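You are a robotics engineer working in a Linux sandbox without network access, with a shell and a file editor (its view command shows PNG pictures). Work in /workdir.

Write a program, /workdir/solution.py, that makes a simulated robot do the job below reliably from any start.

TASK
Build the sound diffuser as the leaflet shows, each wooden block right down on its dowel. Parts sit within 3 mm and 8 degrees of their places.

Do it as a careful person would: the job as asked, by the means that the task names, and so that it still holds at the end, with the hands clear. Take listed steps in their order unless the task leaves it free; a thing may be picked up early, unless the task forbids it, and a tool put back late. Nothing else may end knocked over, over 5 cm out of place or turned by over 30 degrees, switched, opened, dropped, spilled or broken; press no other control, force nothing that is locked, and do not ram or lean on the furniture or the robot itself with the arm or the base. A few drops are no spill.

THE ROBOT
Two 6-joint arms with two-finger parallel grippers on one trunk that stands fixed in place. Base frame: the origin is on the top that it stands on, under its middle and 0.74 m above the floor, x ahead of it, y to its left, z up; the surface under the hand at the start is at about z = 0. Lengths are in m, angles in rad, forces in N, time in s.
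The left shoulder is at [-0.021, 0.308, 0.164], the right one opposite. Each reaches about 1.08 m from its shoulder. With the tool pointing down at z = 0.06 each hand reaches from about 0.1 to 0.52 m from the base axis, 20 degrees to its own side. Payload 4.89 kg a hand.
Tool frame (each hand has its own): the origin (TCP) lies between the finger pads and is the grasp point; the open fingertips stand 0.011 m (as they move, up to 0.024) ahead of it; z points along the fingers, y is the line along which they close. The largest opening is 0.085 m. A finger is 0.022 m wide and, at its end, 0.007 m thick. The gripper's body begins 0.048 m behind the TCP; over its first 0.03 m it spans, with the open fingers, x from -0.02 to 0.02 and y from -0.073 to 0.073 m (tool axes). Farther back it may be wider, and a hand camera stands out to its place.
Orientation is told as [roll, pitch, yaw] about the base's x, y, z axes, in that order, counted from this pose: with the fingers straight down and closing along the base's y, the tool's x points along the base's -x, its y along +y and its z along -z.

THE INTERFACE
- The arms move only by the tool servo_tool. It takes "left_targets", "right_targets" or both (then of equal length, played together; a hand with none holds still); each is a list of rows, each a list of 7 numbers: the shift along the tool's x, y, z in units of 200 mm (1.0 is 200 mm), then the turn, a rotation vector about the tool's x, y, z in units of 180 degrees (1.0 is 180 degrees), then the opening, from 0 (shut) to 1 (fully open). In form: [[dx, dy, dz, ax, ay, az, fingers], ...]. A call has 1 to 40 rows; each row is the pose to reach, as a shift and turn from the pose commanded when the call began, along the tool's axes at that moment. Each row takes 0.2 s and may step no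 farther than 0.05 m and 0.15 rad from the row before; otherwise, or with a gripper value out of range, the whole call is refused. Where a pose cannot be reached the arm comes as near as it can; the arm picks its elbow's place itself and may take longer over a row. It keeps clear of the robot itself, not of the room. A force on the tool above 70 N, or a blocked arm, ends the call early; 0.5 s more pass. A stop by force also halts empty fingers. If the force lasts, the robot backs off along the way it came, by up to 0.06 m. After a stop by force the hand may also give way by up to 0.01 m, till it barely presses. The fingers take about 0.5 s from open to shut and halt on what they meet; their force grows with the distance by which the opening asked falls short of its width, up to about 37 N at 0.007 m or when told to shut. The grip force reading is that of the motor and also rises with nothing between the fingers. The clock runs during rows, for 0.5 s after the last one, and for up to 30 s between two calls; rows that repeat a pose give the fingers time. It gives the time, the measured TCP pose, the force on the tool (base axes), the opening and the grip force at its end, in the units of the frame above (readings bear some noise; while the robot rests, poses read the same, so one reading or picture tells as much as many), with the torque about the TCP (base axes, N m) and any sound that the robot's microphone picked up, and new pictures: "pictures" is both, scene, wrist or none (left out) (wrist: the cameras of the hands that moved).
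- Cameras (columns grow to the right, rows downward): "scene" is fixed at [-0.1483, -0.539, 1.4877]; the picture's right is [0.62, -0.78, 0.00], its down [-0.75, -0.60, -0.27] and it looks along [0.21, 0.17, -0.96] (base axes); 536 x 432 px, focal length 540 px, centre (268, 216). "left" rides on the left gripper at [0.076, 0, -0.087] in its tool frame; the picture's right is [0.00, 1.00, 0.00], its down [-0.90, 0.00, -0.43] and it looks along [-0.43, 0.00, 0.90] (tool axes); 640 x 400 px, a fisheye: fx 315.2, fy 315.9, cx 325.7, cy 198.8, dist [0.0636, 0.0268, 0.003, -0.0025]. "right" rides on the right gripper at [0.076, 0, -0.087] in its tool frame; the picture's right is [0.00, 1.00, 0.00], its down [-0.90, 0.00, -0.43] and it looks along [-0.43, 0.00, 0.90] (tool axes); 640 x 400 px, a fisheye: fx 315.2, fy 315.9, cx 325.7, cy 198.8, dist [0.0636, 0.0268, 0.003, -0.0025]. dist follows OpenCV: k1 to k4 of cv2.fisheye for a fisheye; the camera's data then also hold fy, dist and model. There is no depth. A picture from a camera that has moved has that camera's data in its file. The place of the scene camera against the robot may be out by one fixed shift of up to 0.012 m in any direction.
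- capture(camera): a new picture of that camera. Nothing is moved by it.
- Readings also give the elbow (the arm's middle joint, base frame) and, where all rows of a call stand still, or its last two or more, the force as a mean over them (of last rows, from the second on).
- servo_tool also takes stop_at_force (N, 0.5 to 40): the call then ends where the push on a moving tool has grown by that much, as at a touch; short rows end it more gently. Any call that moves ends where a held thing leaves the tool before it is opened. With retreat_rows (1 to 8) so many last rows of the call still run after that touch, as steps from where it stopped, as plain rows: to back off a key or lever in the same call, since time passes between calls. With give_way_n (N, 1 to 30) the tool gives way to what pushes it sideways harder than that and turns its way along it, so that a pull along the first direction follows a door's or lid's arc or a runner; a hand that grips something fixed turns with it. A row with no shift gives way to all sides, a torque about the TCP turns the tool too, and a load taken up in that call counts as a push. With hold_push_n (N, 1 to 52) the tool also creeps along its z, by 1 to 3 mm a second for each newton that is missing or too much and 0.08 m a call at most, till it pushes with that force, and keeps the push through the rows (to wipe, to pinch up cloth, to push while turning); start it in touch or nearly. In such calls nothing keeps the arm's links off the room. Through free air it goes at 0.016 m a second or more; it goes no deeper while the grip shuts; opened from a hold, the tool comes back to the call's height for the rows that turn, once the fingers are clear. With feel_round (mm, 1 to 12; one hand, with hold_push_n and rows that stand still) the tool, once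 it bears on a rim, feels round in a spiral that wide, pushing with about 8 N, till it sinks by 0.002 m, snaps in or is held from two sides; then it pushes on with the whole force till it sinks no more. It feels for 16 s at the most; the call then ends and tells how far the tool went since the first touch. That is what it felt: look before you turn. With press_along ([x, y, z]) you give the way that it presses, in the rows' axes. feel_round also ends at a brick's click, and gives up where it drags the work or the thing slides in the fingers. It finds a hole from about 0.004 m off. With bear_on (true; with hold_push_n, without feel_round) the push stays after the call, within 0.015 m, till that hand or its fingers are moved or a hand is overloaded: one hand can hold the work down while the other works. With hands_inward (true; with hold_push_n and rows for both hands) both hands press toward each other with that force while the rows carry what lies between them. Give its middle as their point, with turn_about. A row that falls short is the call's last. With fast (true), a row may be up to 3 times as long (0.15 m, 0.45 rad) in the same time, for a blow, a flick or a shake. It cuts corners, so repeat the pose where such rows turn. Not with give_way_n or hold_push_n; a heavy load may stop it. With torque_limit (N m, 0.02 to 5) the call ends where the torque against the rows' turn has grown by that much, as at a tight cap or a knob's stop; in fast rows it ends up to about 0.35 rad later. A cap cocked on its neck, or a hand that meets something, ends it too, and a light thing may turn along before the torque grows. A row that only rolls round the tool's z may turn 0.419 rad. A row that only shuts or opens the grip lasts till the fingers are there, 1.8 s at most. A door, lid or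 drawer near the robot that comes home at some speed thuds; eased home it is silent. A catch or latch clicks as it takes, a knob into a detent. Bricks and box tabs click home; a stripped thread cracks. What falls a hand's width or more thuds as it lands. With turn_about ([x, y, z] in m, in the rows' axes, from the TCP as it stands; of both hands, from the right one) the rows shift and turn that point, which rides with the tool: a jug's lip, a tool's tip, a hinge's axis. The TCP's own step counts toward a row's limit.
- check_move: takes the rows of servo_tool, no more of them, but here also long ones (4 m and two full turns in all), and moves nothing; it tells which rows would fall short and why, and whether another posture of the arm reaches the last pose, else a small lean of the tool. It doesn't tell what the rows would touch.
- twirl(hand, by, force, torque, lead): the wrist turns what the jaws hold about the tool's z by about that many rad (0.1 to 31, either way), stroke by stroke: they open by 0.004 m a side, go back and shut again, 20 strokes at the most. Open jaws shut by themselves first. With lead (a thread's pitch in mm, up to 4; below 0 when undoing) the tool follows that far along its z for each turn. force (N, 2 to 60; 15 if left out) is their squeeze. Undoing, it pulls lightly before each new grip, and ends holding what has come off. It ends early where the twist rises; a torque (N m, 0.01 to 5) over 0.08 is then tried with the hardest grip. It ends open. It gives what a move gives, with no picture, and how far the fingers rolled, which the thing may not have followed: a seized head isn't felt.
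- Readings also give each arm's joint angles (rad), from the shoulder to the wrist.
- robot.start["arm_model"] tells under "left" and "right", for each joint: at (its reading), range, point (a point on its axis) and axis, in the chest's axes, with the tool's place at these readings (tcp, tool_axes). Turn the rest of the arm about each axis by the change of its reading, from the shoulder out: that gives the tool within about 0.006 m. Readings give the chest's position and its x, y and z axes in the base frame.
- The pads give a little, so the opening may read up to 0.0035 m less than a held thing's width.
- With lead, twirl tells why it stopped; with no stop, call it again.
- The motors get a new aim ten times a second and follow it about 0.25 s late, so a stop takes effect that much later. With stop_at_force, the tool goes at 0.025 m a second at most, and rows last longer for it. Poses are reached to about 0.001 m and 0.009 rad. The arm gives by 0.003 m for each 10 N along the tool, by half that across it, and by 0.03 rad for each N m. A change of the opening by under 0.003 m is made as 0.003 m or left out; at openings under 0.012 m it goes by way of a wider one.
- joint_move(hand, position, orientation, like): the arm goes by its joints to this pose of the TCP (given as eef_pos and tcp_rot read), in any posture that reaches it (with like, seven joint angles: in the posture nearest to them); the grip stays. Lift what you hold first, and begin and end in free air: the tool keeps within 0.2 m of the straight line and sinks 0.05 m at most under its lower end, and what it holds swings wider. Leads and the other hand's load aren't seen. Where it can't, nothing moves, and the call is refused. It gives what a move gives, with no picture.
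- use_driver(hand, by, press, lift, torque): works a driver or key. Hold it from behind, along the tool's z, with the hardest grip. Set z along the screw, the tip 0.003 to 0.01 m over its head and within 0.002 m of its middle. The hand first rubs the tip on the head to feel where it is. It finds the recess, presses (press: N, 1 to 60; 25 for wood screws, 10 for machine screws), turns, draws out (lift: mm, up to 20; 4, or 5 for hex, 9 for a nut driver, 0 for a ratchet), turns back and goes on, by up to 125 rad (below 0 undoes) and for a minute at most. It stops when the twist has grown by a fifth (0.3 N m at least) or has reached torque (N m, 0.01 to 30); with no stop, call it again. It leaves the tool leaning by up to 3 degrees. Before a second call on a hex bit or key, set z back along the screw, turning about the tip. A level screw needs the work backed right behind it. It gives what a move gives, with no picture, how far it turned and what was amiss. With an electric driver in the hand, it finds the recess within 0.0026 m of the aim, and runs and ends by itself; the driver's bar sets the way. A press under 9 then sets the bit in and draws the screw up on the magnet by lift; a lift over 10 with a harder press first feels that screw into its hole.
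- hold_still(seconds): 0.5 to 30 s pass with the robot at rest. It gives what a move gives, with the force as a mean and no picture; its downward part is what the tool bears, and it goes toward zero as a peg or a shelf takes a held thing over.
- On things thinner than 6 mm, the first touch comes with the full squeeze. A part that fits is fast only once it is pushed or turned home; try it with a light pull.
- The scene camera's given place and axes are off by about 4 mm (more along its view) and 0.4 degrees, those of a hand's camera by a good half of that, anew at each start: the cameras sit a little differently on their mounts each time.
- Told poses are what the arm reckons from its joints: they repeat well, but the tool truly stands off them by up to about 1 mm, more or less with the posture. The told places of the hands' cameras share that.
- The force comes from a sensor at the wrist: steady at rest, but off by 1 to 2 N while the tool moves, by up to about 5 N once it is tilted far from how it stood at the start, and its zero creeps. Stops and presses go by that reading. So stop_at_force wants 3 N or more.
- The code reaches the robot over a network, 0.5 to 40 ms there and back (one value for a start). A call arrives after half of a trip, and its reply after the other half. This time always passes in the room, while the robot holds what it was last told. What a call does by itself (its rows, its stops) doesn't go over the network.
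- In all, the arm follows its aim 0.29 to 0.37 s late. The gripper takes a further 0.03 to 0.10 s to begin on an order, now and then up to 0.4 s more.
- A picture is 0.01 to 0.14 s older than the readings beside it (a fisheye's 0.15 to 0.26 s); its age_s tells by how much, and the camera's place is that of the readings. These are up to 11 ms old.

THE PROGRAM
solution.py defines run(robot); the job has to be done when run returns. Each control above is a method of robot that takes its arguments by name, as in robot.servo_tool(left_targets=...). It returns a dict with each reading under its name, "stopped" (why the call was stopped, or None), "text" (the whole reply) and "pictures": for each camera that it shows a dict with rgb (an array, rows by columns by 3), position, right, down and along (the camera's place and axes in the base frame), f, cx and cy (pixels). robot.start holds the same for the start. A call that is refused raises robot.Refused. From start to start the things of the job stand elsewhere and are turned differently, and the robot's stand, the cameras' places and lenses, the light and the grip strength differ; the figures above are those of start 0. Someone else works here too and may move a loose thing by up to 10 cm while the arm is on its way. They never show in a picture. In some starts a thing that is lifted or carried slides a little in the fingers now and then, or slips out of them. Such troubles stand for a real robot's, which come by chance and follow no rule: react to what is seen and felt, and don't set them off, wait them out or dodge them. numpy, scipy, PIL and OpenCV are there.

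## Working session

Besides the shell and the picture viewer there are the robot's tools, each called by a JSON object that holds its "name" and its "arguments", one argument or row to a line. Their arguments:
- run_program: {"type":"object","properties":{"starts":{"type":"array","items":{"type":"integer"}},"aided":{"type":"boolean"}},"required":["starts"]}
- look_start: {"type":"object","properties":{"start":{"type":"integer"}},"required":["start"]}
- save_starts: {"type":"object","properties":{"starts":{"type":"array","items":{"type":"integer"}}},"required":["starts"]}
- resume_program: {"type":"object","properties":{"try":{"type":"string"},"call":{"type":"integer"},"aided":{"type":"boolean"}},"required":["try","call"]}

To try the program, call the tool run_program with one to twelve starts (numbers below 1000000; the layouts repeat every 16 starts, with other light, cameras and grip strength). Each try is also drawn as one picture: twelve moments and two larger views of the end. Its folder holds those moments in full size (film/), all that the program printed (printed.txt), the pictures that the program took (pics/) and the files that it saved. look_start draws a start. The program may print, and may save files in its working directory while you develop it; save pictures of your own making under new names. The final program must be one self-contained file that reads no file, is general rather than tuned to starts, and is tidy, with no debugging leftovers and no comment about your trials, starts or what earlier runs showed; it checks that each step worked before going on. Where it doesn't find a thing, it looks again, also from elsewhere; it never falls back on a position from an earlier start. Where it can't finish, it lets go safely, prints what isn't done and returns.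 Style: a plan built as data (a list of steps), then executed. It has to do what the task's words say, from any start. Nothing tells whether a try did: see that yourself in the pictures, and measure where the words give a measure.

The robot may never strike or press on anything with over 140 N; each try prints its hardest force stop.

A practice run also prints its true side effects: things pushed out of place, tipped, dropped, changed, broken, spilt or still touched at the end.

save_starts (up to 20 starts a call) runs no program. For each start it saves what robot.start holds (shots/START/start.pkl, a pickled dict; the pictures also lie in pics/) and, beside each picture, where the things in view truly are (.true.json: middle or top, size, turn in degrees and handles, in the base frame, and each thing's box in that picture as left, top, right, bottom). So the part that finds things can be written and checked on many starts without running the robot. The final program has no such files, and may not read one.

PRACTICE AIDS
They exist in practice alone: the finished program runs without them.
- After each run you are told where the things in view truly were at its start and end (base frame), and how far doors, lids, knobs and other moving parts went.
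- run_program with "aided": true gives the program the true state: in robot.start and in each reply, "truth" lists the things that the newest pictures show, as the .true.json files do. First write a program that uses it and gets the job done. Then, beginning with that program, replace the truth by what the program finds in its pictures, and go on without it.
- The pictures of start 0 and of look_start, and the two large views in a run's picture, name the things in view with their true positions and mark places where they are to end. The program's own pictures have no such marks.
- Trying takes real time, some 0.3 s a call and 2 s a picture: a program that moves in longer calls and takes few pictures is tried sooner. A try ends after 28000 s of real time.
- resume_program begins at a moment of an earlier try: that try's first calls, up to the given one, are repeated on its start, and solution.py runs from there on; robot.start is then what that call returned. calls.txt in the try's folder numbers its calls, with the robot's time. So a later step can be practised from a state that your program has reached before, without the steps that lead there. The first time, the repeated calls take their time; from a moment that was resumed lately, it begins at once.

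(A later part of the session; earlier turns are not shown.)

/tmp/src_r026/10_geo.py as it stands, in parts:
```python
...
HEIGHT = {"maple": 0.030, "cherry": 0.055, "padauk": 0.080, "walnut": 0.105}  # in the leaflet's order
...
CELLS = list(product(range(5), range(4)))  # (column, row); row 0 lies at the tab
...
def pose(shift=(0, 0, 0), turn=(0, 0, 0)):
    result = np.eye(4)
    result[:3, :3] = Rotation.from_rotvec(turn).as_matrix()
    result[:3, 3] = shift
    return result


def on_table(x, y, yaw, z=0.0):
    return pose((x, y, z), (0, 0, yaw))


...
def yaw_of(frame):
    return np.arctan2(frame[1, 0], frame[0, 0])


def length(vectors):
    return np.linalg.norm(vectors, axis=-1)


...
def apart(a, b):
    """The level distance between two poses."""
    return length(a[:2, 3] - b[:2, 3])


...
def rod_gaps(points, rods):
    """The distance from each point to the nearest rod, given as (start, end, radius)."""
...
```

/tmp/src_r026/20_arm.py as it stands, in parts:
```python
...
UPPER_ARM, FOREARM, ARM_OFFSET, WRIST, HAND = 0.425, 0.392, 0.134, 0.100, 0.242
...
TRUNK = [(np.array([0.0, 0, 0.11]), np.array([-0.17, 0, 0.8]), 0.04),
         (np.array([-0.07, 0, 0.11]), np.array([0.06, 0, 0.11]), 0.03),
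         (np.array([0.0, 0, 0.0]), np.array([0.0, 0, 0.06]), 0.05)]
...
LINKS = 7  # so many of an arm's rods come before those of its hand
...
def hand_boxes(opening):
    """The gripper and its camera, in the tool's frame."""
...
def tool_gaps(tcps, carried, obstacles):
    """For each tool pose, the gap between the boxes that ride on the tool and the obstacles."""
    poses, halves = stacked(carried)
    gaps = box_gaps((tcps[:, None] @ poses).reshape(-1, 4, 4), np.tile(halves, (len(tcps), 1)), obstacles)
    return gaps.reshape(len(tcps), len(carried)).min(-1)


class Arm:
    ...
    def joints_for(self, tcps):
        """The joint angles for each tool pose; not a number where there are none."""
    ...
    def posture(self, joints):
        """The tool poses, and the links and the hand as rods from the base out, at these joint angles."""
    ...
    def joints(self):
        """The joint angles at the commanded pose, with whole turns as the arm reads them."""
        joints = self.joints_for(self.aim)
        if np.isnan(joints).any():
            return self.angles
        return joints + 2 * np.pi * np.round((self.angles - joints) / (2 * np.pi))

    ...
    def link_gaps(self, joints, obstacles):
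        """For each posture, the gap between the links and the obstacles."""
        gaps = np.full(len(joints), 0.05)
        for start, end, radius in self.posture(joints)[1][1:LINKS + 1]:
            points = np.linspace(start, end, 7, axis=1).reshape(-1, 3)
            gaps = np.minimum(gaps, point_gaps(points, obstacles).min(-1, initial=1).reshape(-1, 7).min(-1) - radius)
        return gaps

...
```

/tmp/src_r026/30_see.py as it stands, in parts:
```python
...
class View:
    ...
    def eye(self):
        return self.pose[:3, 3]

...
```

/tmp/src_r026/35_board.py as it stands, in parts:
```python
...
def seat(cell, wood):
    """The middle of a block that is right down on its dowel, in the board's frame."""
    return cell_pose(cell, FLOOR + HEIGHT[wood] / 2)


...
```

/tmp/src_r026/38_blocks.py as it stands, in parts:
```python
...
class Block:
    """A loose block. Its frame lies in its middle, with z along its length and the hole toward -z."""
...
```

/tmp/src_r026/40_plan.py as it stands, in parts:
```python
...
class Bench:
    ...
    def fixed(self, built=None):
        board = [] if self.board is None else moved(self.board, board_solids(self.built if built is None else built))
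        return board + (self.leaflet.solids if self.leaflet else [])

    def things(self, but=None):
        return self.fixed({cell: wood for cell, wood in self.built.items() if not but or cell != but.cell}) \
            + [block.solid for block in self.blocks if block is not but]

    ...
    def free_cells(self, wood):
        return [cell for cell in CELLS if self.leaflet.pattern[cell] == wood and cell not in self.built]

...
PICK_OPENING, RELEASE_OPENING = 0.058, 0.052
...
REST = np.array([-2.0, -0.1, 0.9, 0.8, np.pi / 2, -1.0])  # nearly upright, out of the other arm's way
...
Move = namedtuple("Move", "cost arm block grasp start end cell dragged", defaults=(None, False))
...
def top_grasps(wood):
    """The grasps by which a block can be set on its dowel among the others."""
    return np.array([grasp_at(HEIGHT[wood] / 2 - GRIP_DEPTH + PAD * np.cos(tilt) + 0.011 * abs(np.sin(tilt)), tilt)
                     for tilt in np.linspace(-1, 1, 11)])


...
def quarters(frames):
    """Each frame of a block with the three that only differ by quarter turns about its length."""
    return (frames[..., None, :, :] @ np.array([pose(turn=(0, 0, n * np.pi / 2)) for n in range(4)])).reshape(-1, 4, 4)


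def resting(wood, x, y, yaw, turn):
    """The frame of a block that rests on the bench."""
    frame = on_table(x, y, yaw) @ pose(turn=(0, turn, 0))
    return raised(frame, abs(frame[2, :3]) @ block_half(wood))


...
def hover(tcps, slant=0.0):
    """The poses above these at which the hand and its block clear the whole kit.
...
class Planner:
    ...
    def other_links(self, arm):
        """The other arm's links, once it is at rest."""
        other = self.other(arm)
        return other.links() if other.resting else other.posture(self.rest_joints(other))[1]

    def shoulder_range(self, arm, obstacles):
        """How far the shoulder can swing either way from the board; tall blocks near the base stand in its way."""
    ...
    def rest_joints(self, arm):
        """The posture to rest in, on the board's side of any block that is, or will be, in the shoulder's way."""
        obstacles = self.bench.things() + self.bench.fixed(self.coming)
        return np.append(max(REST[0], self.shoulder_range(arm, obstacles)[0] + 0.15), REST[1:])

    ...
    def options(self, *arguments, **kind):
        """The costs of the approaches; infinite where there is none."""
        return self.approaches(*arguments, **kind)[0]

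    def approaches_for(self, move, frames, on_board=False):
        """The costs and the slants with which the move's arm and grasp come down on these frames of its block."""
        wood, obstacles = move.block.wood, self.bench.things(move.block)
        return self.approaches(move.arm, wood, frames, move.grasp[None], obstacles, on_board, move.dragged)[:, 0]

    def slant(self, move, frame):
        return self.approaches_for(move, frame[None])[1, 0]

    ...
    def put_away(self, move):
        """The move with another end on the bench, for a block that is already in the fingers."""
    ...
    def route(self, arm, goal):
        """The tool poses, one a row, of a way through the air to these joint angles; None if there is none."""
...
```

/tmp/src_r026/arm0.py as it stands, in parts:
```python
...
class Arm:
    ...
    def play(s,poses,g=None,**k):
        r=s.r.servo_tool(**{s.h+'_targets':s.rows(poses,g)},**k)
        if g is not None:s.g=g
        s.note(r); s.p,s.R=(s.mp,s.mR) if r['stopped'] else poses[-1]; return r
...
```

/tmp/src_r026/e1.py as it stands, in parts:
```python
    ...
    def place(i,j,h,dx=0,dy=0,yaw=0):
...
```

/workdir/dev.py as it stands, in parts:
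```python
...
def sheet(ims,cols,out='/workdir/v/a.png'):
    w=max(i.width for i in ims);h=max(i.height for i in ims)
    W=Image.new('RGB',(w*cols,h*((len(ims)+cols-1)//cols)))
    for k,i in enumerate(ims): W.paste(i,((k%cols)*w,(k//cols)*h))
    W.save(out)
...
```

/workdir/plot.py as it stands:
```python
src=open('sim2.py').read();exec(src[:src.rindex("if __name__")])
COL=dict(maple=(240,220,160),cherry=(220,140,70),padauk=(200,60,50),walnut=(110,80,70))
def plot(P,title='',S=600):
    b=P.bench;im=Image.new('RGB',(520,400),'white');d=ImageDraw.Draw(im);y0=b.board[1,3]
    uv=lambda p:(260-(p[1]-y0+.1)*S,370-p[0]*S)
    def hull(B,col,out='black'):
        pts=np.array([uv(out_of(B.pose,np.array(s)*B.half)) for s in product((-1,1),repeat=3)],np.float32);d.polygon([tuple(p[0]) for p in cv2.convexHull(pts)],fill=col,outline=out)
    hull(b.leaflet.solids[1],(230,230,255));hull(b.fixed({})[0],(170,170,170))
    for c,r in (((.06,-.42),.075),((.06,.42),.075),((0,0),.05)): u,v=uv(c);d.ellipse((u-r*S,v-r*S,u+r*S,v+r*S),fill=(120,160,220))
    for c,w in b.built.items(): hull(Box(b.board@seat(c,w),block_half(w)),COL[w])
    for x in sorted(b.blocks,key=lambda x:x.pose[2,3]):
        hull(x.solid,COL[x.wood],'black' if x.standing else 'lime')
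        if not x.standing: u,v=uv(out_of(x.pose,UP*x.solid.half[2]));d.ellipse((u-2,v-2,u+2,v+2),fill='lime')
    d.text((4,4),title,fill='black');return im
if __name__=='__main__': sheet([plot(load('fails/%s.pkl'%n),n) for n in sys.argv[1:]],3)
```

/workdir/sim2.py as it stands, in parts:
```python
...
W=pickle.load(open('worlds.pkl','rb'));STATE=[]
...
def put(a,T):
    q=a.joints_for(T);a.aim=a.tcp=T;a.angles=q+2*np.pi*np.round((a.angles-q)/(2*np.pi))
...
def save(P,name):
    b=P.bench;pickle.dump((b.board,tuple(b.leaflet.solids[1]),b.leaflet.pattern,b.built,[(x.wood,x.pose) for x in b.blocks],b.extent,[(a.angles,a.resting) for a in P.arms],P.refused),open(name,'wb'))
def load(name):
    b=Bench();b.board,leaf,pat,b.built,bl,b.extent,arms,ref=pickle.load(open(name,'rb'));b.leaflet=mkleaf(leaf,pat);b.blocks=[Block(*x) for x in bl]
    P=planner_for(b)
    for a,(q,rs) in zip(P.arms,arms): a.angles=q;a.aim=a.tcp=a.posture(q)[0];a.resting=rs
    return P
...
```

View /workdir/runs/026_start106/film.png

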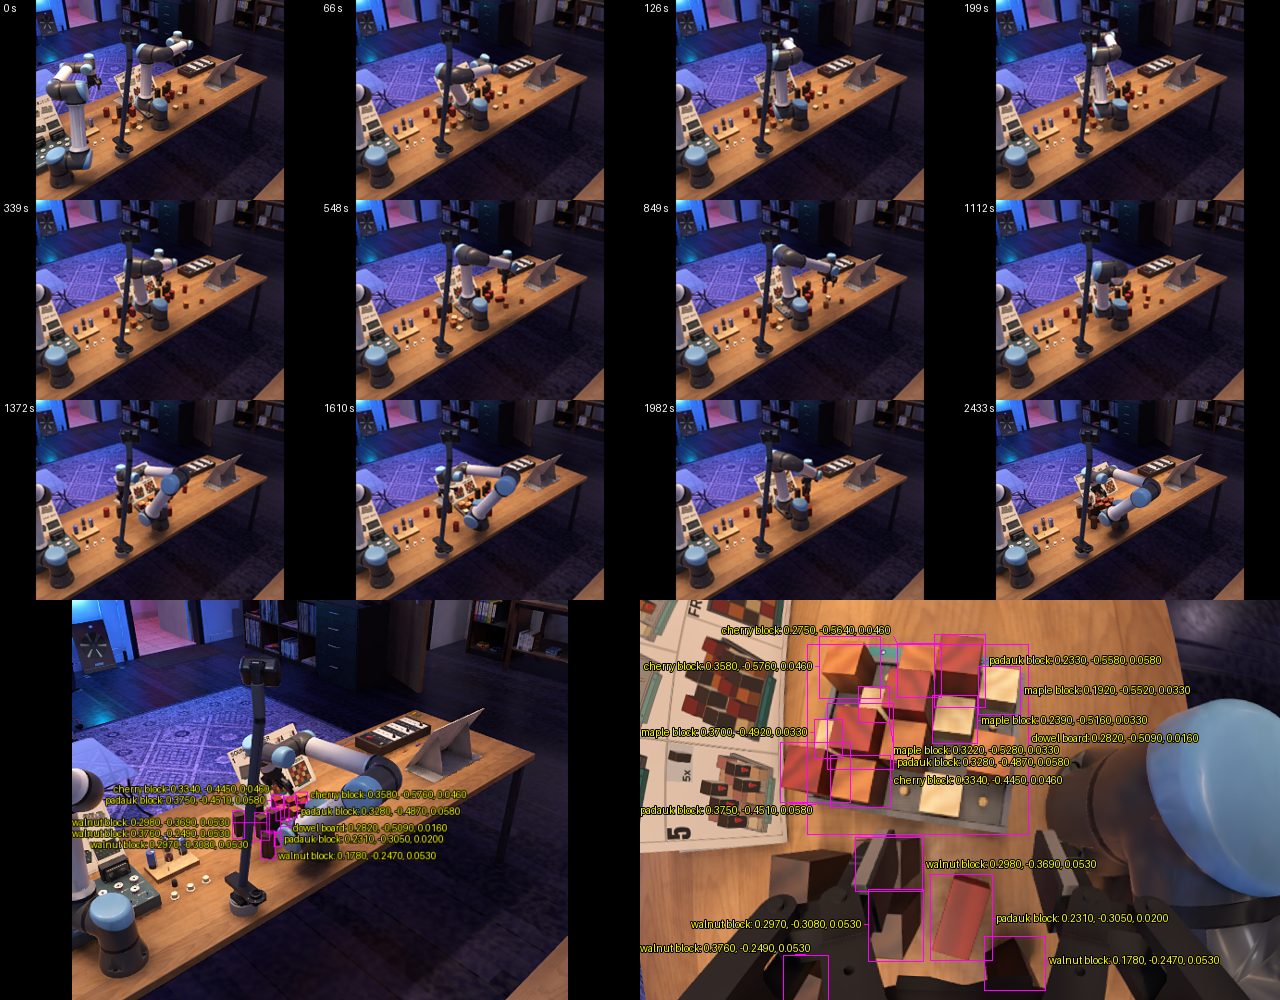

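View /workdir/runs/026_start108/film.png

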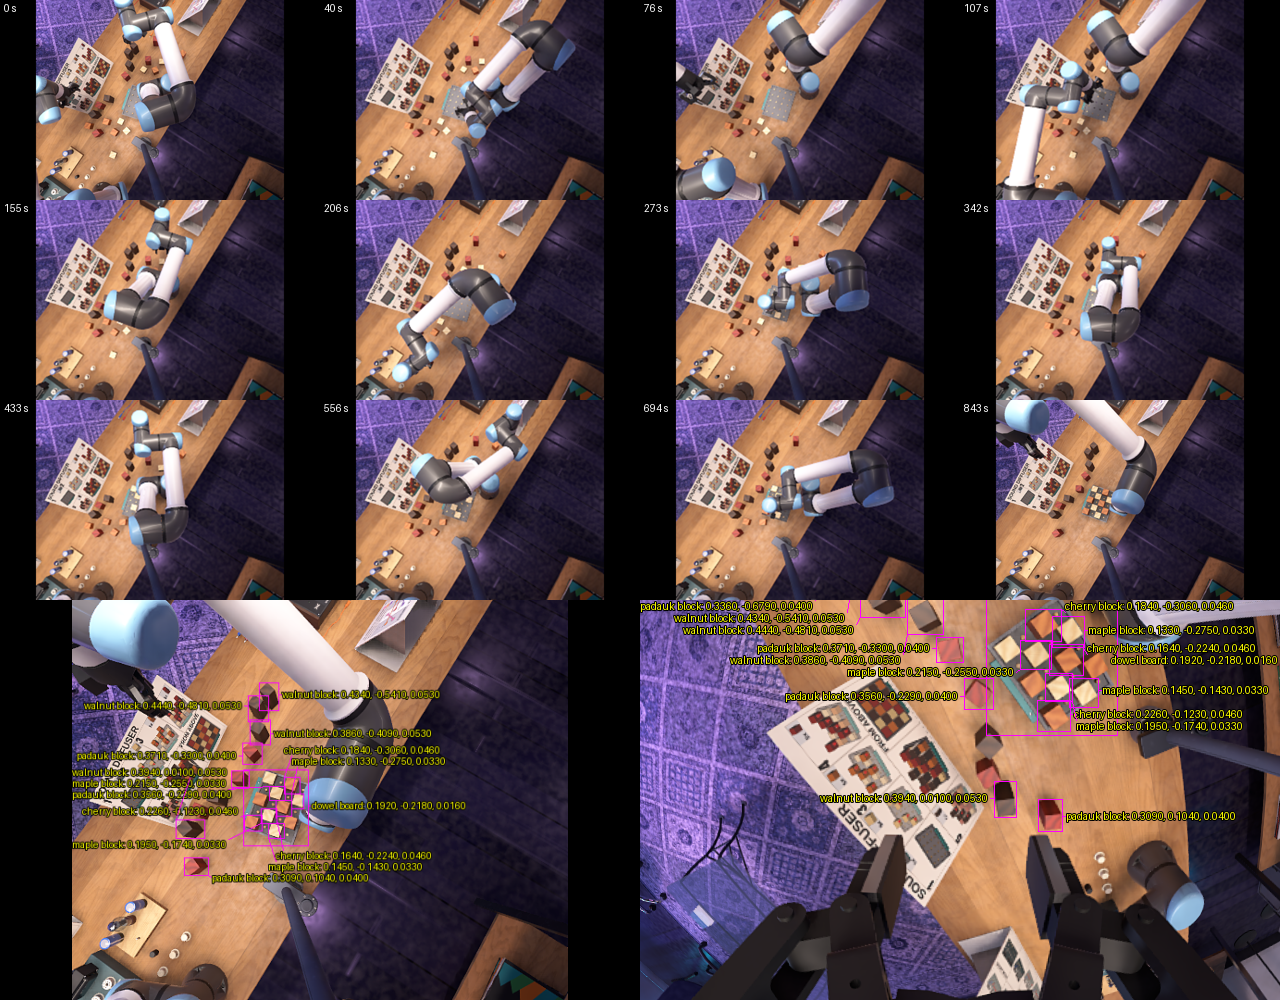

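```bash
cd /workdir; sed -n 300,340p src/40_plan.py; cat > t56.py <<'E'
src=open('plot.py').read();exec(src[:src.rindex("if __name__")])
def from_truth(x,y,yaw): return on_table(x,y,np.radians(yaw))@pose((0,0.008,0))
print(W[12][0][:2,3],np.degrees(yaw_of(W[12][0])),from_truth(.195,-.218,105)[:2,3])
P=load('snaps/12_10.pkl');b=P.bench
print([(x.wood,x.pose[:2,3].round(3)) for x in b.blocks])
print([(x[0],x[1][:2,3].round(3)) for x in W[12][3] if x[0] in('padauk','walnut')])
b.blocks=[Block(*x) for x in W[12][3] if x[0] in('padauk','walnut')]
x=min(b.blocks,key=lambda x:length(x.pose[:2,3]-(.3,-.518)));x.pose=resting('padauk',.356,-.229,np.radians(-60),0)
for dx,dy,yaw in [(0,0,105),(0,0,104),(-.003,0,103),(-.003,0,104),(-.003,0,105),(0,0,103),(-.005,0,102)]:
    b.board=from_truth(.195+dx,-.218+dy,yaw)
    print(dx,dy,yaw,[(c,[P.options(a,'padauk',quarters(b.board@seat(c,'padauk')),top_grasps('padauk'),b.fixed(),True).min().round(2) for a in P.arms]) for c in b.free_cells('padauk')])
b.board=from_truth(.192,-.218,103.4)
save(P,'fails/r108.pkl');sheet([plot(P)],1)
print(play(P,np.random.default_rng(0),until=11))
E
python3 t56.py
```

```text
    def options(self, *arguments, **kind):
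        """The costs of the approaches; infinite where there is none."""
        return self.approaches(*arguments, **kind)[0]

    def approaches_for(self, move, frames, on_board=False):
        """The costs and the slants with which the move's arm and grasp come down on these frames of its block."""
        wood, obstacles = move.block.wood, self.bench.things(move.block)
        return self.approaches(move.arm, wood, frames, move.grasp[None], obstacles, on_board, move.dragged)[:, 0]

    def slant(self, move, frame):
        return self.approaches_for(move, frame[None])[1, 0]

    def best_frame(self, move, frames, on_board=False):
        """The frame for the block that suits the move best, or None."""
        costs, _ = self.approaches_for(move, frames, on_board)
        return frames[costs.argmin()] if np.isfinite(costs).any() else None

    def moves(self, block, start, ends, grasps, cell=None):
        """The moves that bring the block from the start to each of the ends, the cheapest first."""
        moves, starts, obstacles = [], quarters(start), self.bench.things(block)
        for arm in self.arms:
            picks = self.options(arm, block.wood, starts, grasps, obstacles)
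            best = [n for n in np.argsort(picks.min(axis=1))[:16] if np.isfinite(picks[n]).any()]
            if best:
                costs = self.options(arm, block.wood, ends, grasps[best], obstacles, cell is not None)
                costs += picks[best].min(axis=1)[:, None] + self.change_cost(arm)
                costs += 0 if cell else 6 * off_middle(ends[:, :3, 3])
                moves += [Move(cost, arm, block, grasps[n], starts[picks[n].argmin()], end, cell)
                          for end, cost, n in zip(ends, costs.min(axis=0), np.take(best, costs.argmin(axis=0)))
                          if np.isfinite(cost)]
        return sorted(moves, key=lambda move: move.cost)

    def can_take(self, wood, frames, grasps, obstacles, on_board=False):
        """Tell for each frame of a block whether a hand can come down on it."""
        costs = [self.options(arm, wood, quarters(frames), grasps, obstacles, on_board) for arm in self.arms]
        return np.isfinite(costs).any(axis=(0, 1)).reshape(-1, 4).any(axis=1)

    def next_cell(self, wood):
        """The free cell of this wood to fill first: going backward, the one that best bears being last drops out."""
        bench = self.bench
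        cells = bench.free_cells(wood)
[ 0.1872 -0.2193] 104.71830836318138 [ 0.1873 -0.2201]
[('padauk', array([0.307, 0.104])), ('padauk', array([ 0.37 , -0.329])), ('walnut', array([0.395, 0.009])), ('walnut', array([ 0.375, -0.132])), ('padauk', array([ 0.334, -0.678])), ('walnut', array([ 0.386, -0.409])), ('walnut', array([ 0.436, -0.543])), ('padauk', array([ 0.406, -0.058])), ('walnut', array([ 0.445, -0.482])), ('padauk', array([ 0.385, -0.23 ]))]
[('padauk', array([0.308, 0.103])), ('padauk', array([ 0.37 , -0.331])), ('padauk', array([ 0.298, -0.518])), ('walnut', array([0.395, 0.009])), ('walnut', array([ 0.376, -0.131])), ('padauk', array([ 0.335, -0.678])), ('walnut', array([ 0.387, -0.409])), ('walnut', array([ 0.435, -0.543])), ('padauk', array([ 0.404, -0.059])), ('walnut', array([ 0.444, -0.482]))]
0 0 105 [((0, 3), [np.float64(0.9), np.float64(inf)]), ((1, 0), [np.float64(0.03), np.float64(0.03)]), ((2, 1), [np.float64(0.03), np.float64(0.03)]), ((3, 2), [np.float64(0.15), np.float64(0.15)]), ((4, 3), [np.float64(0.03), np.float64(0.03)])]
0 0 104 [((0, 3), [np.float64(0.89), np.float64(inf)]), ((1, 0), [np.float64(0.03), np.float64(0.03)]), ((2, 1), [np.float64(0.03), np.float64(0.03)]), ((3, 2), [np.float64(0.15), np.float64(0.15)]), ((4, 3), [np.float64(0.03), np.float64(0.03)])]
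-0.003 0 103 [((0, 3), [np.float64(0.92), np.float64(inf)]), ((1, 0), [np.float64(0.03), np.float64(0.03)]), ((2, 1), [np.float64(0.03), np.float64(0.03)]), ((3, 2), [np.float64(0.15), np.float64(0.15)]), ((4, 3), [np.float64(0.03), np.float64(0.03)])]
-0.003 0 104 [((0, 3), [np.float64(0.93), np.float64(inf)]), ((1, 0), [np.float64(0.03), np.float64(0.03)]), ((2, 1), [np.float64(0.03), np.float64(0.03)]), ((3, 2), [np.float64(0.15), np.float64(0.15)]), ((4, 3), [np.float64(0.03), np.float64(0.03)])]
-0.003 0 105 [((0, 3), [np.float64(inf), np.float64(inf)]), ((1, 0), [np.float64(0.03), np.float64(0.03)]), ((2, 1), [np.float64(0.03), np.float64(0.03)]), ((3, 2), [np.float64(0.15), np.float64(0.15)]), ((4, 3), [np.float64(0.03), np.float64(0.03)])]
0 0 103 [((0, 3), [np.float64(0.89), np.float64(inf)]), ((1, 0), [np.float64(0.03), np.float64(0.03)]), ((2, 1), [np.float64(0.03), np.float64(0.03)]), ((3, 2), [np.float64(0.15), np.float64(0.15)]), ((4, 3), [np.float64(0.03), np.float64(0.03)])]
-0.005 0 102 [((0, 3), [np.float64(0.93), np.float64(inf)]), ((1, 0), [np.float64(0.03), np.float64(0.03)]), ((2, 1), [np.float64(0.03), np.float64(0.03)]), ((3, 2), [np.float64(0.15), np.float64(0.15)]), ((4, 3), [np.float64(0.03), np.float64(0.03)])]
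(True, ['p>', 'w>', 'w>', 'w>', 'p', 't 30'])
```

View /workdir/v/a.png

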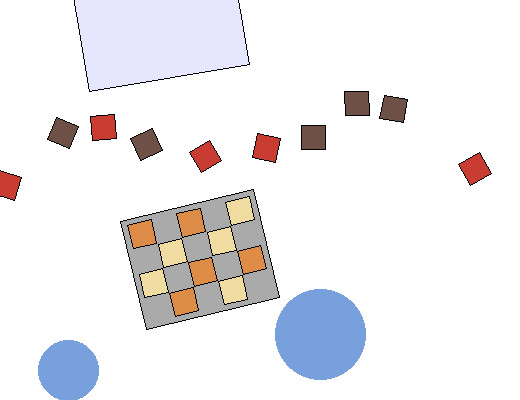

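```bash
cd /workdir; cat > t57.py <<'E'
src=open('plot.py').read();exec(src[:src.rindex("if __name__")])
def parts(a,joints,links):
    rods=a.posture(joints)[1];g={'range':np.minimum(joints-a.ranges[:,0],a.ranges[:,1]-joints).min(-1)-.05,'elbow':joints[:,2]-.3,'cyl':length(rods[LINKS][0][:,:2]-a.base[:2])-ARM_OFFSET-.02}
    for i,(s,e,r) in enumerate(rods[2:]):
        p=np.linspace(s,e,9,axis=1);g['trunk%d'%(i+2)]=rod_gaps(p,TRUNK).min(-1)-r;g['other%d'%(i+2)]=rod_gaps(p,links).min(-1)-r-.05
        if i>=3:
            for k in range(3): g['self%d-%d'%(i+2,k)]=rod_gaps(p,rods[k:k+1]).min(-1)-r-(.035 if i<5 else .011)
    return g
if __name__=='__main__':
  for L in range(16):
    P=load('snaps/%d_0.pkl'%L);b=P.bench;pat=b.leaflet.pattern
    out=[]
    for c in sorted(CELLS,key=lambda c:apart(b.board@seat(c,'maple'),pose(P.arms[0].base)))[:3]:
        w=pat[c];built={k:v for k,v in pat.items() if HEIGHT[v]<HEIGHT[w]};place=b.board@seat(c,w)
        costs=np.array([P.options(a,w,quarters(place),top_grasps(w),b.fixed(built),True) for a in P.arms])
        out.append('%s %s r=%.3f n=%s best %.2f'%(c,w[0],length(place[:2,3]-P.arms[0].base[:2]),np.isfinite(costs).sum(axis=(1,2)),costs.min()))
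    print(L,' | '.join(out))
  for L,c in ((12,(0,3)),(10,None)):
    P=load('snaps/%d_10.pkl'%L);b=P.bench;c=c or min(CELLS,key=lambda c:apart(b.board@seat(c,'maple'),pose(P.arms[0].base)));w=b.leaflet.pattern[c];place=b.board@seat(c,w);print(L,c,w,place[:3,3])
    for a in P.arms:
        for qi,q in enumerate(quarters(place)):
            for t,g in zip(np.linspace(-1,1,11),top_grasps(w)):
                T=q@g;Ts=np.array([T+(hover(T)-T)*s for s in(0,.25,.5,.75,1)]);j=a.joints_for(Ts)
                if np.isnan(j).any(): continue
                G=parts(a,j,P.other_links(a));G['link']=a.link_gaps(j,b.fixed())-.004;G['tool']=tool_gaps(Ts,hand_boxes(RELEASE_OPENING),b.fixed())-.0025
                worst=sorted((v.min(),k,v.argmin()) for k,v in G.items())[:3]
                if worst[0][0]>-.025: print('  ',a.side[0],qi,'%.1f'%t,' '.join('%s@%d %.3f'%(k,i,v) for v,k,i in worst))
E
python3 t57.py
```

```text
0 (4, 0) c r=0.182 n=[15  0] best 0.17 | (3, 0) w r=0.190 n=[20  0] best 0.13 | (2, 0) c r=0.207 n=[19  8] best 0.13
1 (4, 0) c r=0.300 n=[29 33] best 0.03 | (4, 1) w r=0.324 n=[39 35] best 0.03 | (3, 0) w r=0.336 n=[39 35] best 0.03
2 (4, 0) c r=0.141 n=[9 0] best 0.88 | (3, 0) w r=0.158 n=[12  0] best 0.28 | (4, 1) w r=0.181 n=[18  0] best 0.28
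3 (3, 0) w r=0.150 n=[12  0] best 0.81 | (2, 0) c r=0.152 n=[9 0] best 0.58 | (4, 0) c r=0.160 n=[8 0] best 0.28
4 (3, 0) w r=0.216 n=[23  0] best 0.03 | (4, 0) c r=0.217 n=[19  0] best 0.13 | (2, 0) c r=0.223 n=[22 13] best 0.13
5 (3, 3) c r=0.169 n=[12  0] best 0.28 | (4, 3) p r=0.172 n=[19  0] best 0.36 | (2, 3) w r=0.177 n=[8 0] best 0.43
6 (4, 0) c r=0.305 n=[29 33] best 0.03 | (4, 1) w r=0.330 n=[41 37] best 0.03 | (3, 0) w r=0.342 n=[39 35] best 0.03
7 (4, 0) c r=0.233 n=[17 28] best 0.05 | (3, 0) w r=0.258 n=[24 35] best 0.03 | (4, 1) w r=0.269 n=[24 31] best 0.03
8 (2, 0) c r=0.180 n=[13  0] best 0.22 | (1, 0) p r=0.185 n=[19  0] best 0.13 | (3, 0) w r=0.185 n=[17  0] best 0.28
9 (4, 0) c r=0.200 n=[18  0] best 0.13 | (3, 0) w r=0.206 n=[23  0] best 0.03 | (2, 0) c r=0.220 n=[19 15] best 0.13
10 (0, 3) p r=0.151 n=[15  0] best 0.61 | (0, 2) c r=0.154 n=[7 0] best 0.38 | (0, 1) w r=0.169 n=[7 0] best 0.43
11 (0, 1) w r=0.169 n=[16  0] best 0.30 | (0, 2) c r=0.171 n=[14  0] best 0.28 | (0, 0) m r=0.178 n=[9 0] best 0.49
12 (0, 3) p r=0.135 n=[6 0] best 0.90 | (1, 3) m r=0.163 n=[8 0] best 0.65 | (0, 2) c r=0.171 n=[16  6] best 0.38
13 (2, 0) c r=0.200 n=[20  0] best 0.13 | (3, 0) w r=0.201 n=[19  0] best 0.13 | (1, 0) p r=0.208 n=[22  0] best 0.13
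14 (4, 0) c r=0.342 n=[37 35] best 0.03 | (4, 1) w r=0.362 n=[41 37] best 0.03 | (3, 0) w r=0.381 n=[37 37] best 0.03
15 (2, 0) c r=0.182 n=[13  0] best 0.17 | (3, 0) w r=0.187 n=[17  0] best 0.28 | (1, 0) p r=0.187 n=[19  0] best 0.13
12 (0, 3) padauk [ 0.147  -0.3169  0.058 ]
   r 0 0.4 self11-0@1 0.001 tool@0 0.004 self8-1@1 0.005
   r 0 0.6 self11-0@0 0.001 tool@0 0.004 self11-1@2 0.016
   r 0 0.8 self11-0@1 0.000 tool@0 0.004 self11-1@2 0.021
   r 0 1.0 self11-0@1 -0.000 tool@0 0.004 self11-1@2 0.024
   r 1 -0.8 self10-2@2 -0.017 self10-1@2 -0.006 range@0 0.003
   r 2 -1.0 tool@0 -0.021 self10-0@1 -0.000 self10-1@2 0.024
   r 2 -0.8 self10-0@1 0.000 tool@0 0.004 self10-1@2 0.021
   r 2 -0.6 self10-0@0 0.001 tool@0 0.004 self10-1@2 0.016
   r 2 -0.4 self10-0@0 0.001 tool@0 0.004 self8-1@1 0.005
   r 3 0.8 self11-2@2 -0.017 self11-1@2 -0.006 self10-1@2 0.007
   r 3 1.0 self11-2@1 -0.010 self11-1@2 -0.004 self10-1@2 0.007
10 (0, 3) padauk [ 0.2107 -0.431   0.058 ]
   r 0 0.2 trunk2@2 -0.025 self11-2@2 -0.023 trunk3@2 -0.022
   r 0 0.4 self11-2@2 0.003 tool@0 0.004 self8-2@0 0.015
   r 0 0.6 tool@0 0.004 self11-2@2 0.019 self11-1@2 0.026
   r 0 0.8 tool@0 0.004 self11-2@2 0.030 self11-1@2 0.031
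   r 0 1.0 tool@0 0.004 self11-1@2 0.034 link@0 0.034
   r 1 0.2 self7-2@0 -0.016 self8-1@1 -0.011 self8-2@0 -0.010
   r 1 0.4 self6-2@0 0.002 self8-0@0 0.004 self5-2@0 0.008
   r 1 0.6 self6-2@0 0.005 self8-0@0 0.007 self11-0@0 0.011
   r 1 0.8 self8-0@0 0.011 self11-0@1 0.011 self6-2@0 0.018
   r 1 1.0 self11-0@0 0.011 self8-0@0 0.014 tool@0 0.019
   r 2 -1.0 tool@0 -0.021 self10-1@2 0.034 link@0 0.034
   r 2 -0.8 tool@0 0.004 self10-2@2 0.030 self10-1@2 0.031
   r 2 -0.6 tool@0 0.004 self10-2@2 0.019 self10-1@2 0.026
   r 2 -0.4 self10-2@2 0.003 tool@0 0.004 self8-2@0 0.015
   r 2 -0.2 trunk2@2 -0.025 self10-2@2 -0.023 trunk3@2 -0.022
   r 3 -1.0 self10-0@0 0.011 self8-0@0 0.014 tool@0 0.019
   r 3 -0.8 self8-0@0 0.011 self10-0@1 0.011 self6-2@0 0.018
   r 3 -0.6 self6-2@0 0.005 self8-0@0 0.007 self10-0@0 0.011
   r 3 -0.4 self6-2@0 0.002 self8-0@0 0.004 self5-2@0 0.008
```

```bash
cd /workdir; ls runs/026_start106/pics/*.png | tail -14; cat runs/026_start106/pics/909_right.json; echo; cat t44.py; cat mont.py; python3 mont.py v/a.png 3 0.8 $(ls runs/026_start106/pics/*.png | tail -12)
```

```text
runs/026_start106/pics/857_right.png
runs/026_start106/pics/861_right.png
runs/026_start106/pics/863_right.png
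runs/026_start106/pics/870_right.png
runs/026_start106/pics/872_right.png
runs/026_start106/pics/876_right.png
runs/026_start106/pics/889_right.png
runs/026_start106/pics/891_right.png
runs/026_start106/pics/897_right.png
runs/026_start106/pics/899_right.png
runs/026_start106/pics/902_right.png
runs/026_start106/pics/904_right.png
runs/026_start106/pics/906_right.png
runs/026_start106/pics/909_right.png
{"position": [0.2249, -0.401, 0.4175], "right": [-1.0, -0.0032, -0.0014], "down": [-0.003, 0.9956, -0.093], "along": [0.0017, -0.093, -0.9956], "f": 315.2, "cx": 325.7, "cy": 198.8, "fy": 315.9, "dist": [0.0636, 0.0268, 0.003, -0.0025], "model": "fisheye", "age_s": 0.169}
exec(open('dev.py').read())
# t44.py RUN x y z halfsize n... : crops round a place, with outlines of known blocks
run=sys.argv[1];c=np.array(list(map(float,sys.argv[2:5])));h=int(sys.argv[5]);ims=[]
for n in map(int,sys.argv[6:]):
    v,b=loadv(run,n);sc=max(1,260//h)
    items=[(block_outline(x.solid,v.eye,0.004).mean(1) if block_outline(x.solid,v.eye,0.004).ndim==3 else block_outline(x.solid,v.eye,0.004),'yellow' if x.doubtful else 'cyan') for x in b.blocks if length(x.pose[:3,3]-c)<.15]
    u,w=v.project(c[None])[0].round().astype(int)
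    ims.append(draw(v,items,sc,(u-h,w-h*3//4,u+h,w+h*3//4)))
sheet(ims,3)
import sys
from PIL import Image, ImageDraw
def mont(files,out,cols=2,scale=1.0):
    ims=[Image.open(f).convert('RGB') for f in files]
    ims=[i.resize((int(i.width*scale),int(i.height*scale)),Image.LANCZOS) for i in ims]
    w=max(i.width for i in ims);h=max(i.height for i in ims)
    W=Image.new('RGB',(w*cols,h*((len(ims)+cols-1)//cols)))
    for k,i in enumerate(ims):
        ImageDraw.Draw(i).text((3,3),files[k].split('/')[-1],fill=(0,255,0))
        W.paste(i,((k%cols)*w,(k//cols)*h))
    W.save(out)
if __name__=='__main__':
    mont(sys.argv[4:],sys.argv[1],int(sys.argv[2]),float(sys.argv[3]))
```

View /workdir/v/a.png

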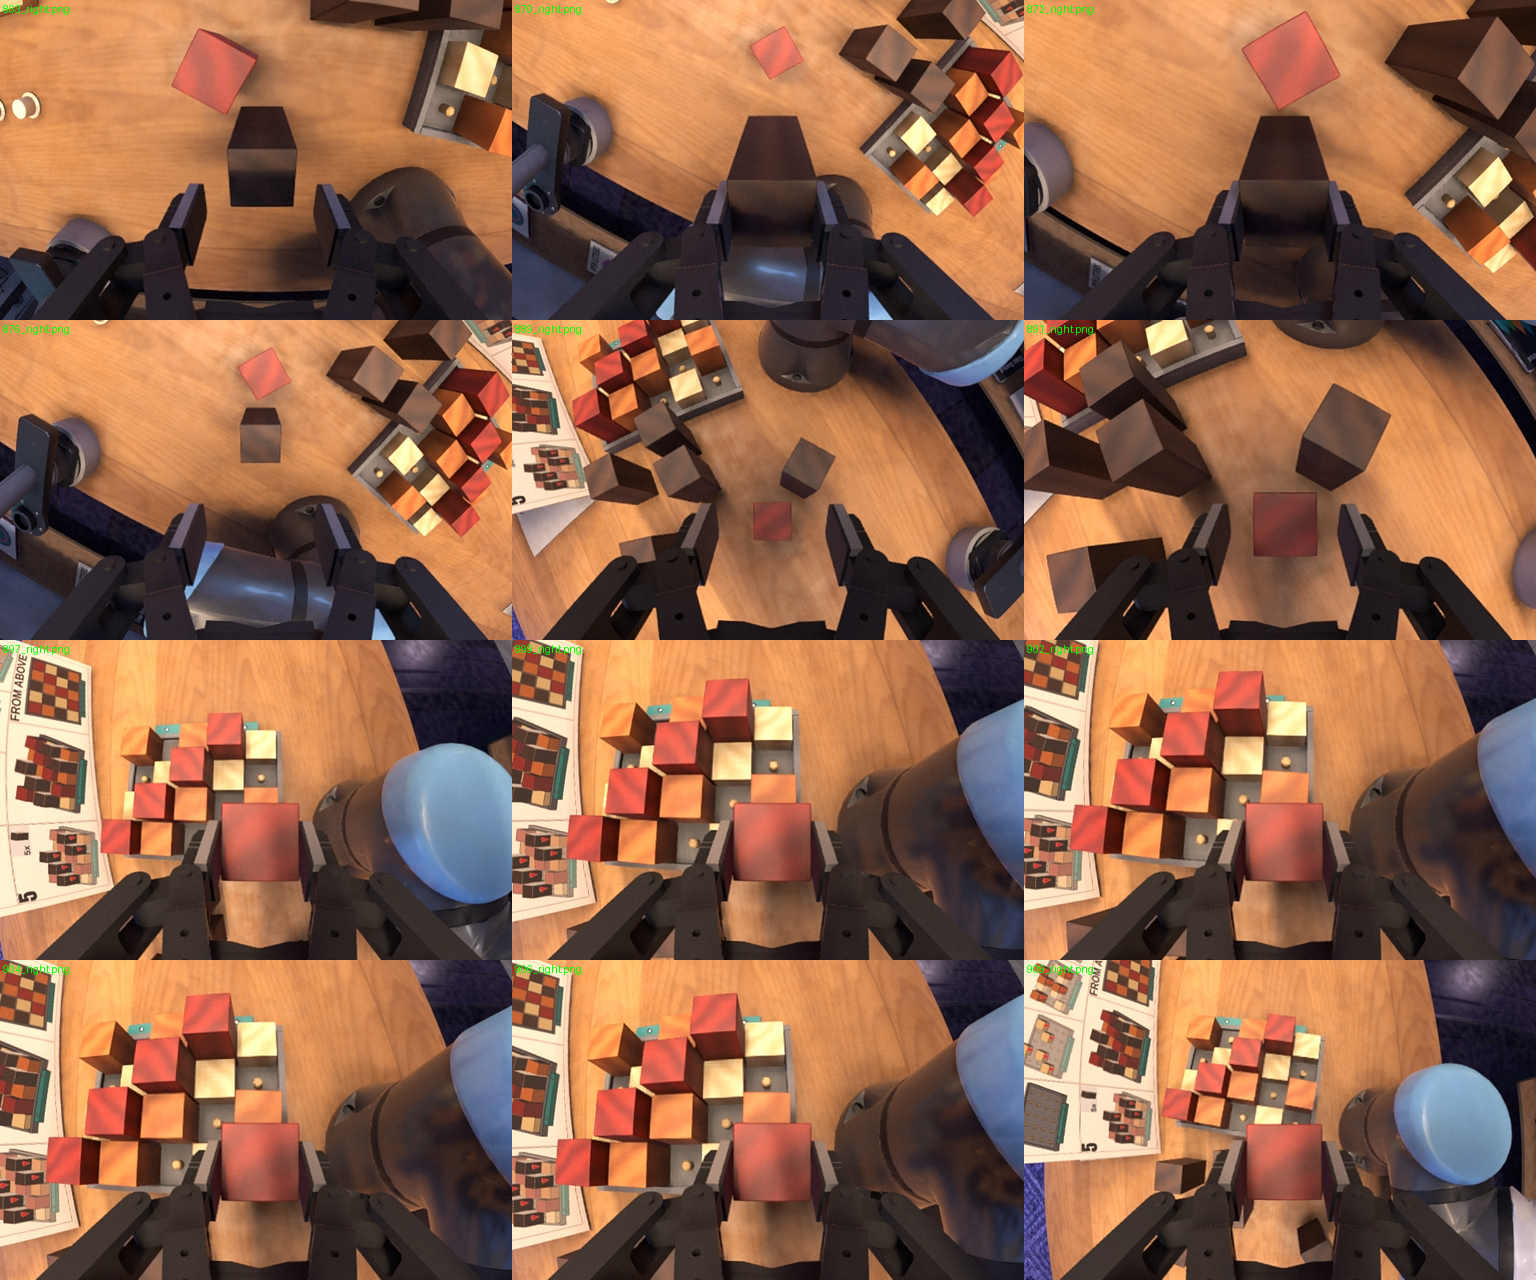

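```bash
cd /workdir; cat > t58.py <<'E'
src=open('t57.py').read();exec(src[:src.rindex("if __name__")])
import json
P=load('snaps/10_14.pkl');a=P.arms[0]
def tcp_of(f):
    j=json.load(open(f));C=np.eye(4);C[:3,:]=np.array([j['right'],j['down'],j['along'],j['position']]).T
    M=np.eye(4);M[:3,:]=np.array([[0,1,0],[-.9026,0,-.4305],[-.4305,0,.9026],[.076,0,-.087]]).T
    return C@np.linalg.inv(M)
if __name__=='__main__':
  for n in (889,891,897,899,902,904,906,909):
    T=tcp_of('runs/026_start106/pics/%d_right.json'%n);j=a.joints_for(T[None]);G=parts(a,j,P.other_links(a))
    print(n,T[:3,3],T[:3,2],j[0].round(2),' '.join('%s %.3f'%(k,v) for v,k in sorted((v.min(),k) for k,v in G.items())[:4]))
  print((on_table(.282,-.509,np.radians(-8))@pose((0,.008,0))@seat((0,3),'padauk'))[:3,3])
E
python3 t58.py; sed -n 790,848p runs/026_start106/calls.txt | tr '\n' ';'
```

```text
889 [ 0.2405 -0.2087  0.2267] [-0.2817 -0.4882 -0.826 ] [ 0.59 -0.17  2.01  1.29  1.82 -0.38] self11-2 0.158 self11-1 0.159 self11-0 0.163 self10-0 0.175
891 [ 0.2408 -0.2099  0.1193] [-0.2818 -0.4882 -0.826 ] [ 0.59 -0.05  2.21  1.61  1.82 -0.38] self11-2 0.154 self11-0 0.156 self11-1 0.161 self10-0 0.168
897 [ 0.2104 -0.4171  0.2448] [-0.0791 -0.5598 -0.8249] [ 0.03 -0.85  2.39  1.43  2.16 -1.37] self11-0 0.032 self11-1 0.051 self8-0 0.064 self8-1 0.071
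899 [ 0.21   -0.4179  0.1699] [-0.0783 -0.5799 -0.8109] [ 0.05 -0.81  2.58  1.64  2.18 -1.34] self11-0 0.009 self8-0 0.019 self8-1 0.029 self11-1 0.034
902 [ 0.2073 -0.415   0.1606] [-0.0587 -0.5892 -0.8058] [ 0.08 -0.81  2.61  1.67  2.19 -1.34] self11-0 0.006 self8-0 0.012 self8-1 0.024 self11-1 0.031
904 [ 0.2075 -0.417   0.1606] [-0.0882 -0.5812 -0.8089] [ 0.06 -0.8   2.6   1.66  2.18 -1.3 ] self11-0 0.006 self8-0 0.014 self8-1 0.025 self11-1 0.031
906 [ 0.2066 -0.4146  0.1602] [-0.1024 -0.5854 -0.8043] [ 0.07 -0.77  2.59  1.64  2.18 -1.26] self11-0 0.005 self8-0 0.014 self8-1 0.025 self11-1 0.030
909 [ 0.225  -0.3803  0.3039] [ 0.0028 -0.5125 -0.8586] [ 0.17 -0.78  2.21  1.34  2.1  -1.38] self11-0 0.084 cyl 0.085 self11-1 0.096 self8-0 0.124
[ 0.2087 -0.427   0.058 ]
790 2228.6 s servo_tool;791 2229.7 s servo_tool;792 2231.2 s servo_tool;793 2232.2 s servo_tool;794 2244.1 s servo_tool;795 2244.1 s check_move;796 2244.2 s check_move;797 2245.3 s servo_tool;798 2250.8 s servo_tool;799 2251.9 s servo_tool;800 2254.6 s servo_tool;801 2255.9 s servo_tool;802 2257.4 s servo_tool;803 2263.7 s servo_tool;804 2268.4 s servo_tool;805 2271.9 s servo_tool;806 2273.0 s servo_tool;807 2279.1 s servo_tool;808 2280.2 s servo_tool;809 2283.2 s servo_tool;810 2284.3 s servo_tool;811 2285.8 s servo_tool;812 2286.9 s servo_tool;813 2290.9 s servo_tool;814 2290.9 s check_move;815 2290.9 s check_move;816 2291.8 s servo_tool;817 2299.1 s servo_tool;818 2301.8 s servo_tool;819 2301.8 s check_move;820 2301.9 s check_move;821 2302.8 s servo_tool;822 2305.6 s servo_tool;823 2305.7 s check_move;824 2305.7 s check_move;825 2306.8 s servo_tool;826 2312.3 s servo_tool;827 2313.4 s servo_tool;828 2316.0 s servo_tool;829 2317.1 s servo_tool;830 2318.6 s servo_tool;831 2321.0 s servo_tool;832 2322.1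 s servo_tool;833 2326.1 s servo_tool;834 2327.2 s servo_tool;835 2329.1 s servo_tool;836 2346.4 s servo_tool;837 2347.5 s servo_tool;838 2364.4 s servo_tool;839 2365.5 s servo_tool;840 2382.4 s servo_tool;841 2383.6 s servo_tool;842 2384.9 s servo_tool;843 2386.3 s servo_tool;844 2387.3 s servo_tool;845 2424.4 s servo_tool;846 2430.1 s servo_tool;847 2431.2 s servo_tool;848 2432.7 s servo_tool;
```

```bash
cd /workdir; cat > t59.py <<'E'
src=open('plot.py').read();exec(src[:src.rindex("if __name__")])
sheet([plot(load('snaps/%d_0.pkl'%L),'L%d'%L) for L in (2,3,10,12,5,11)],3)
E
python3 t59.py; cat > t60.py <<'E'
src=open('t58.py').read();exec(src[:src.rindex("if __name__")])
b=P.bench;b.board=on_table(.282,-.509,np.radians(-8))@pose((0,.008,0));b.built={c:w for c,w in b.leaflet.pattern.items() if w!='walnut' and c!=(0,3)}
print([(x.wood,x.pose[:2,3]) for x in b.blocks],W[10][3][-5:][0][0])
b.blocks=[Block('walnut',resting('walnut',x,y,np.radians(t),0)) for x,y,t in [(.297,-.308,-90),(.178,-.247,120),(.298,-.369,0),(.376,-.249,-105),(.385,-.325,-80)]]
T=tcp_of('runs/026_start106/pics/909_right.json');put(a,T);a.resting=False;P.coming={(0,3):'padauk'}
g=top_grasps('padauk')[8];a.load=Block('padauk',np.linalg.inv(g))
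print(P.shoulder_range(a,b.things()),P.rest_joints(a),a.joints())
pans=np.linspace(-np.pi,np.pi,64);print(np.c_[pans,a.link_gaps(np.array([(p,-.3,*REST[2:]) for p in pans]),b.things())][15:45].round(3).tolist())
m=Move(0,a,Block('padauk',resting('padauk',.235,-.22,1,0)),g,None,b.board@seat((0,3),'padauk'),(0,3))
print(P.approaches_for(m,quarters(m.end),True))
for k in range(4):
    m=P.put_away(m);print(m.end[:3,3],bool(P.route(a,a.joints_for(hover(m.end@g,P.slant(m,m.end))))))
print(bool(P.route(a,P.rest_joints(a))))
E
python3 t60.py
```

```text
[('padauk', array([ 0.3179, -0.3384])), ('walnut', array([ 0.3808, -0.3513])), ('walnut', array([ 0.3784, -0.2493])), ('walnut', array([ 0.421 , -0.8524])), ('walnut', array([ 0.3787, -0.7706])), ('walnut', array([ 0.3886, -0.686 ]))] maple
[-3.1416 -0.8477] [-0.8473 -0.1     0.9     0.8     1.5708 -1.    ] [ 0.1676 -0.7784  2.2097  1.3353  2.1011 -1.3799]
[[-1.646, 0.005], [-1.546, 0.009], [-1.446, 0.015], [-1.346, 0.022], [-1.247, 0.028], [-1.147, 0.032], [-1.047, 0.028], [-0.947, 0.017], [-0.848, 0.006], [-0.748, -0.002], [-0.648, -0.006], [-0.549, -0.006], [-0.449, -0.002], [-0.349, 0.004], [-0.249, 0.012], [-0.15, 0.021], [-0.05, 0.031], [0.05, 0.043], [0.15, 0.05], [0.249, 0.05], [0.349, 0.05], [0.449, 0.05], [0.549, 0.05], [0.648, 0.05], [0.748, 0.05], [0.848, 0.05], [0.947, 0.05], [1.047, 0.05], [1.147, 0.05], [1.247, 0.05]]
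[[inf inf inf inf]
 [ 0.  0.  0.  0.]]
[ 0.4171 -0.9072  0.04  ] False
[ 0.2371 -0.7272  0.04  ] False
[ 0.4171 -0.9072  0.04  ] False
[ 0.2371 -0.7272  0.04  ] False
False
```

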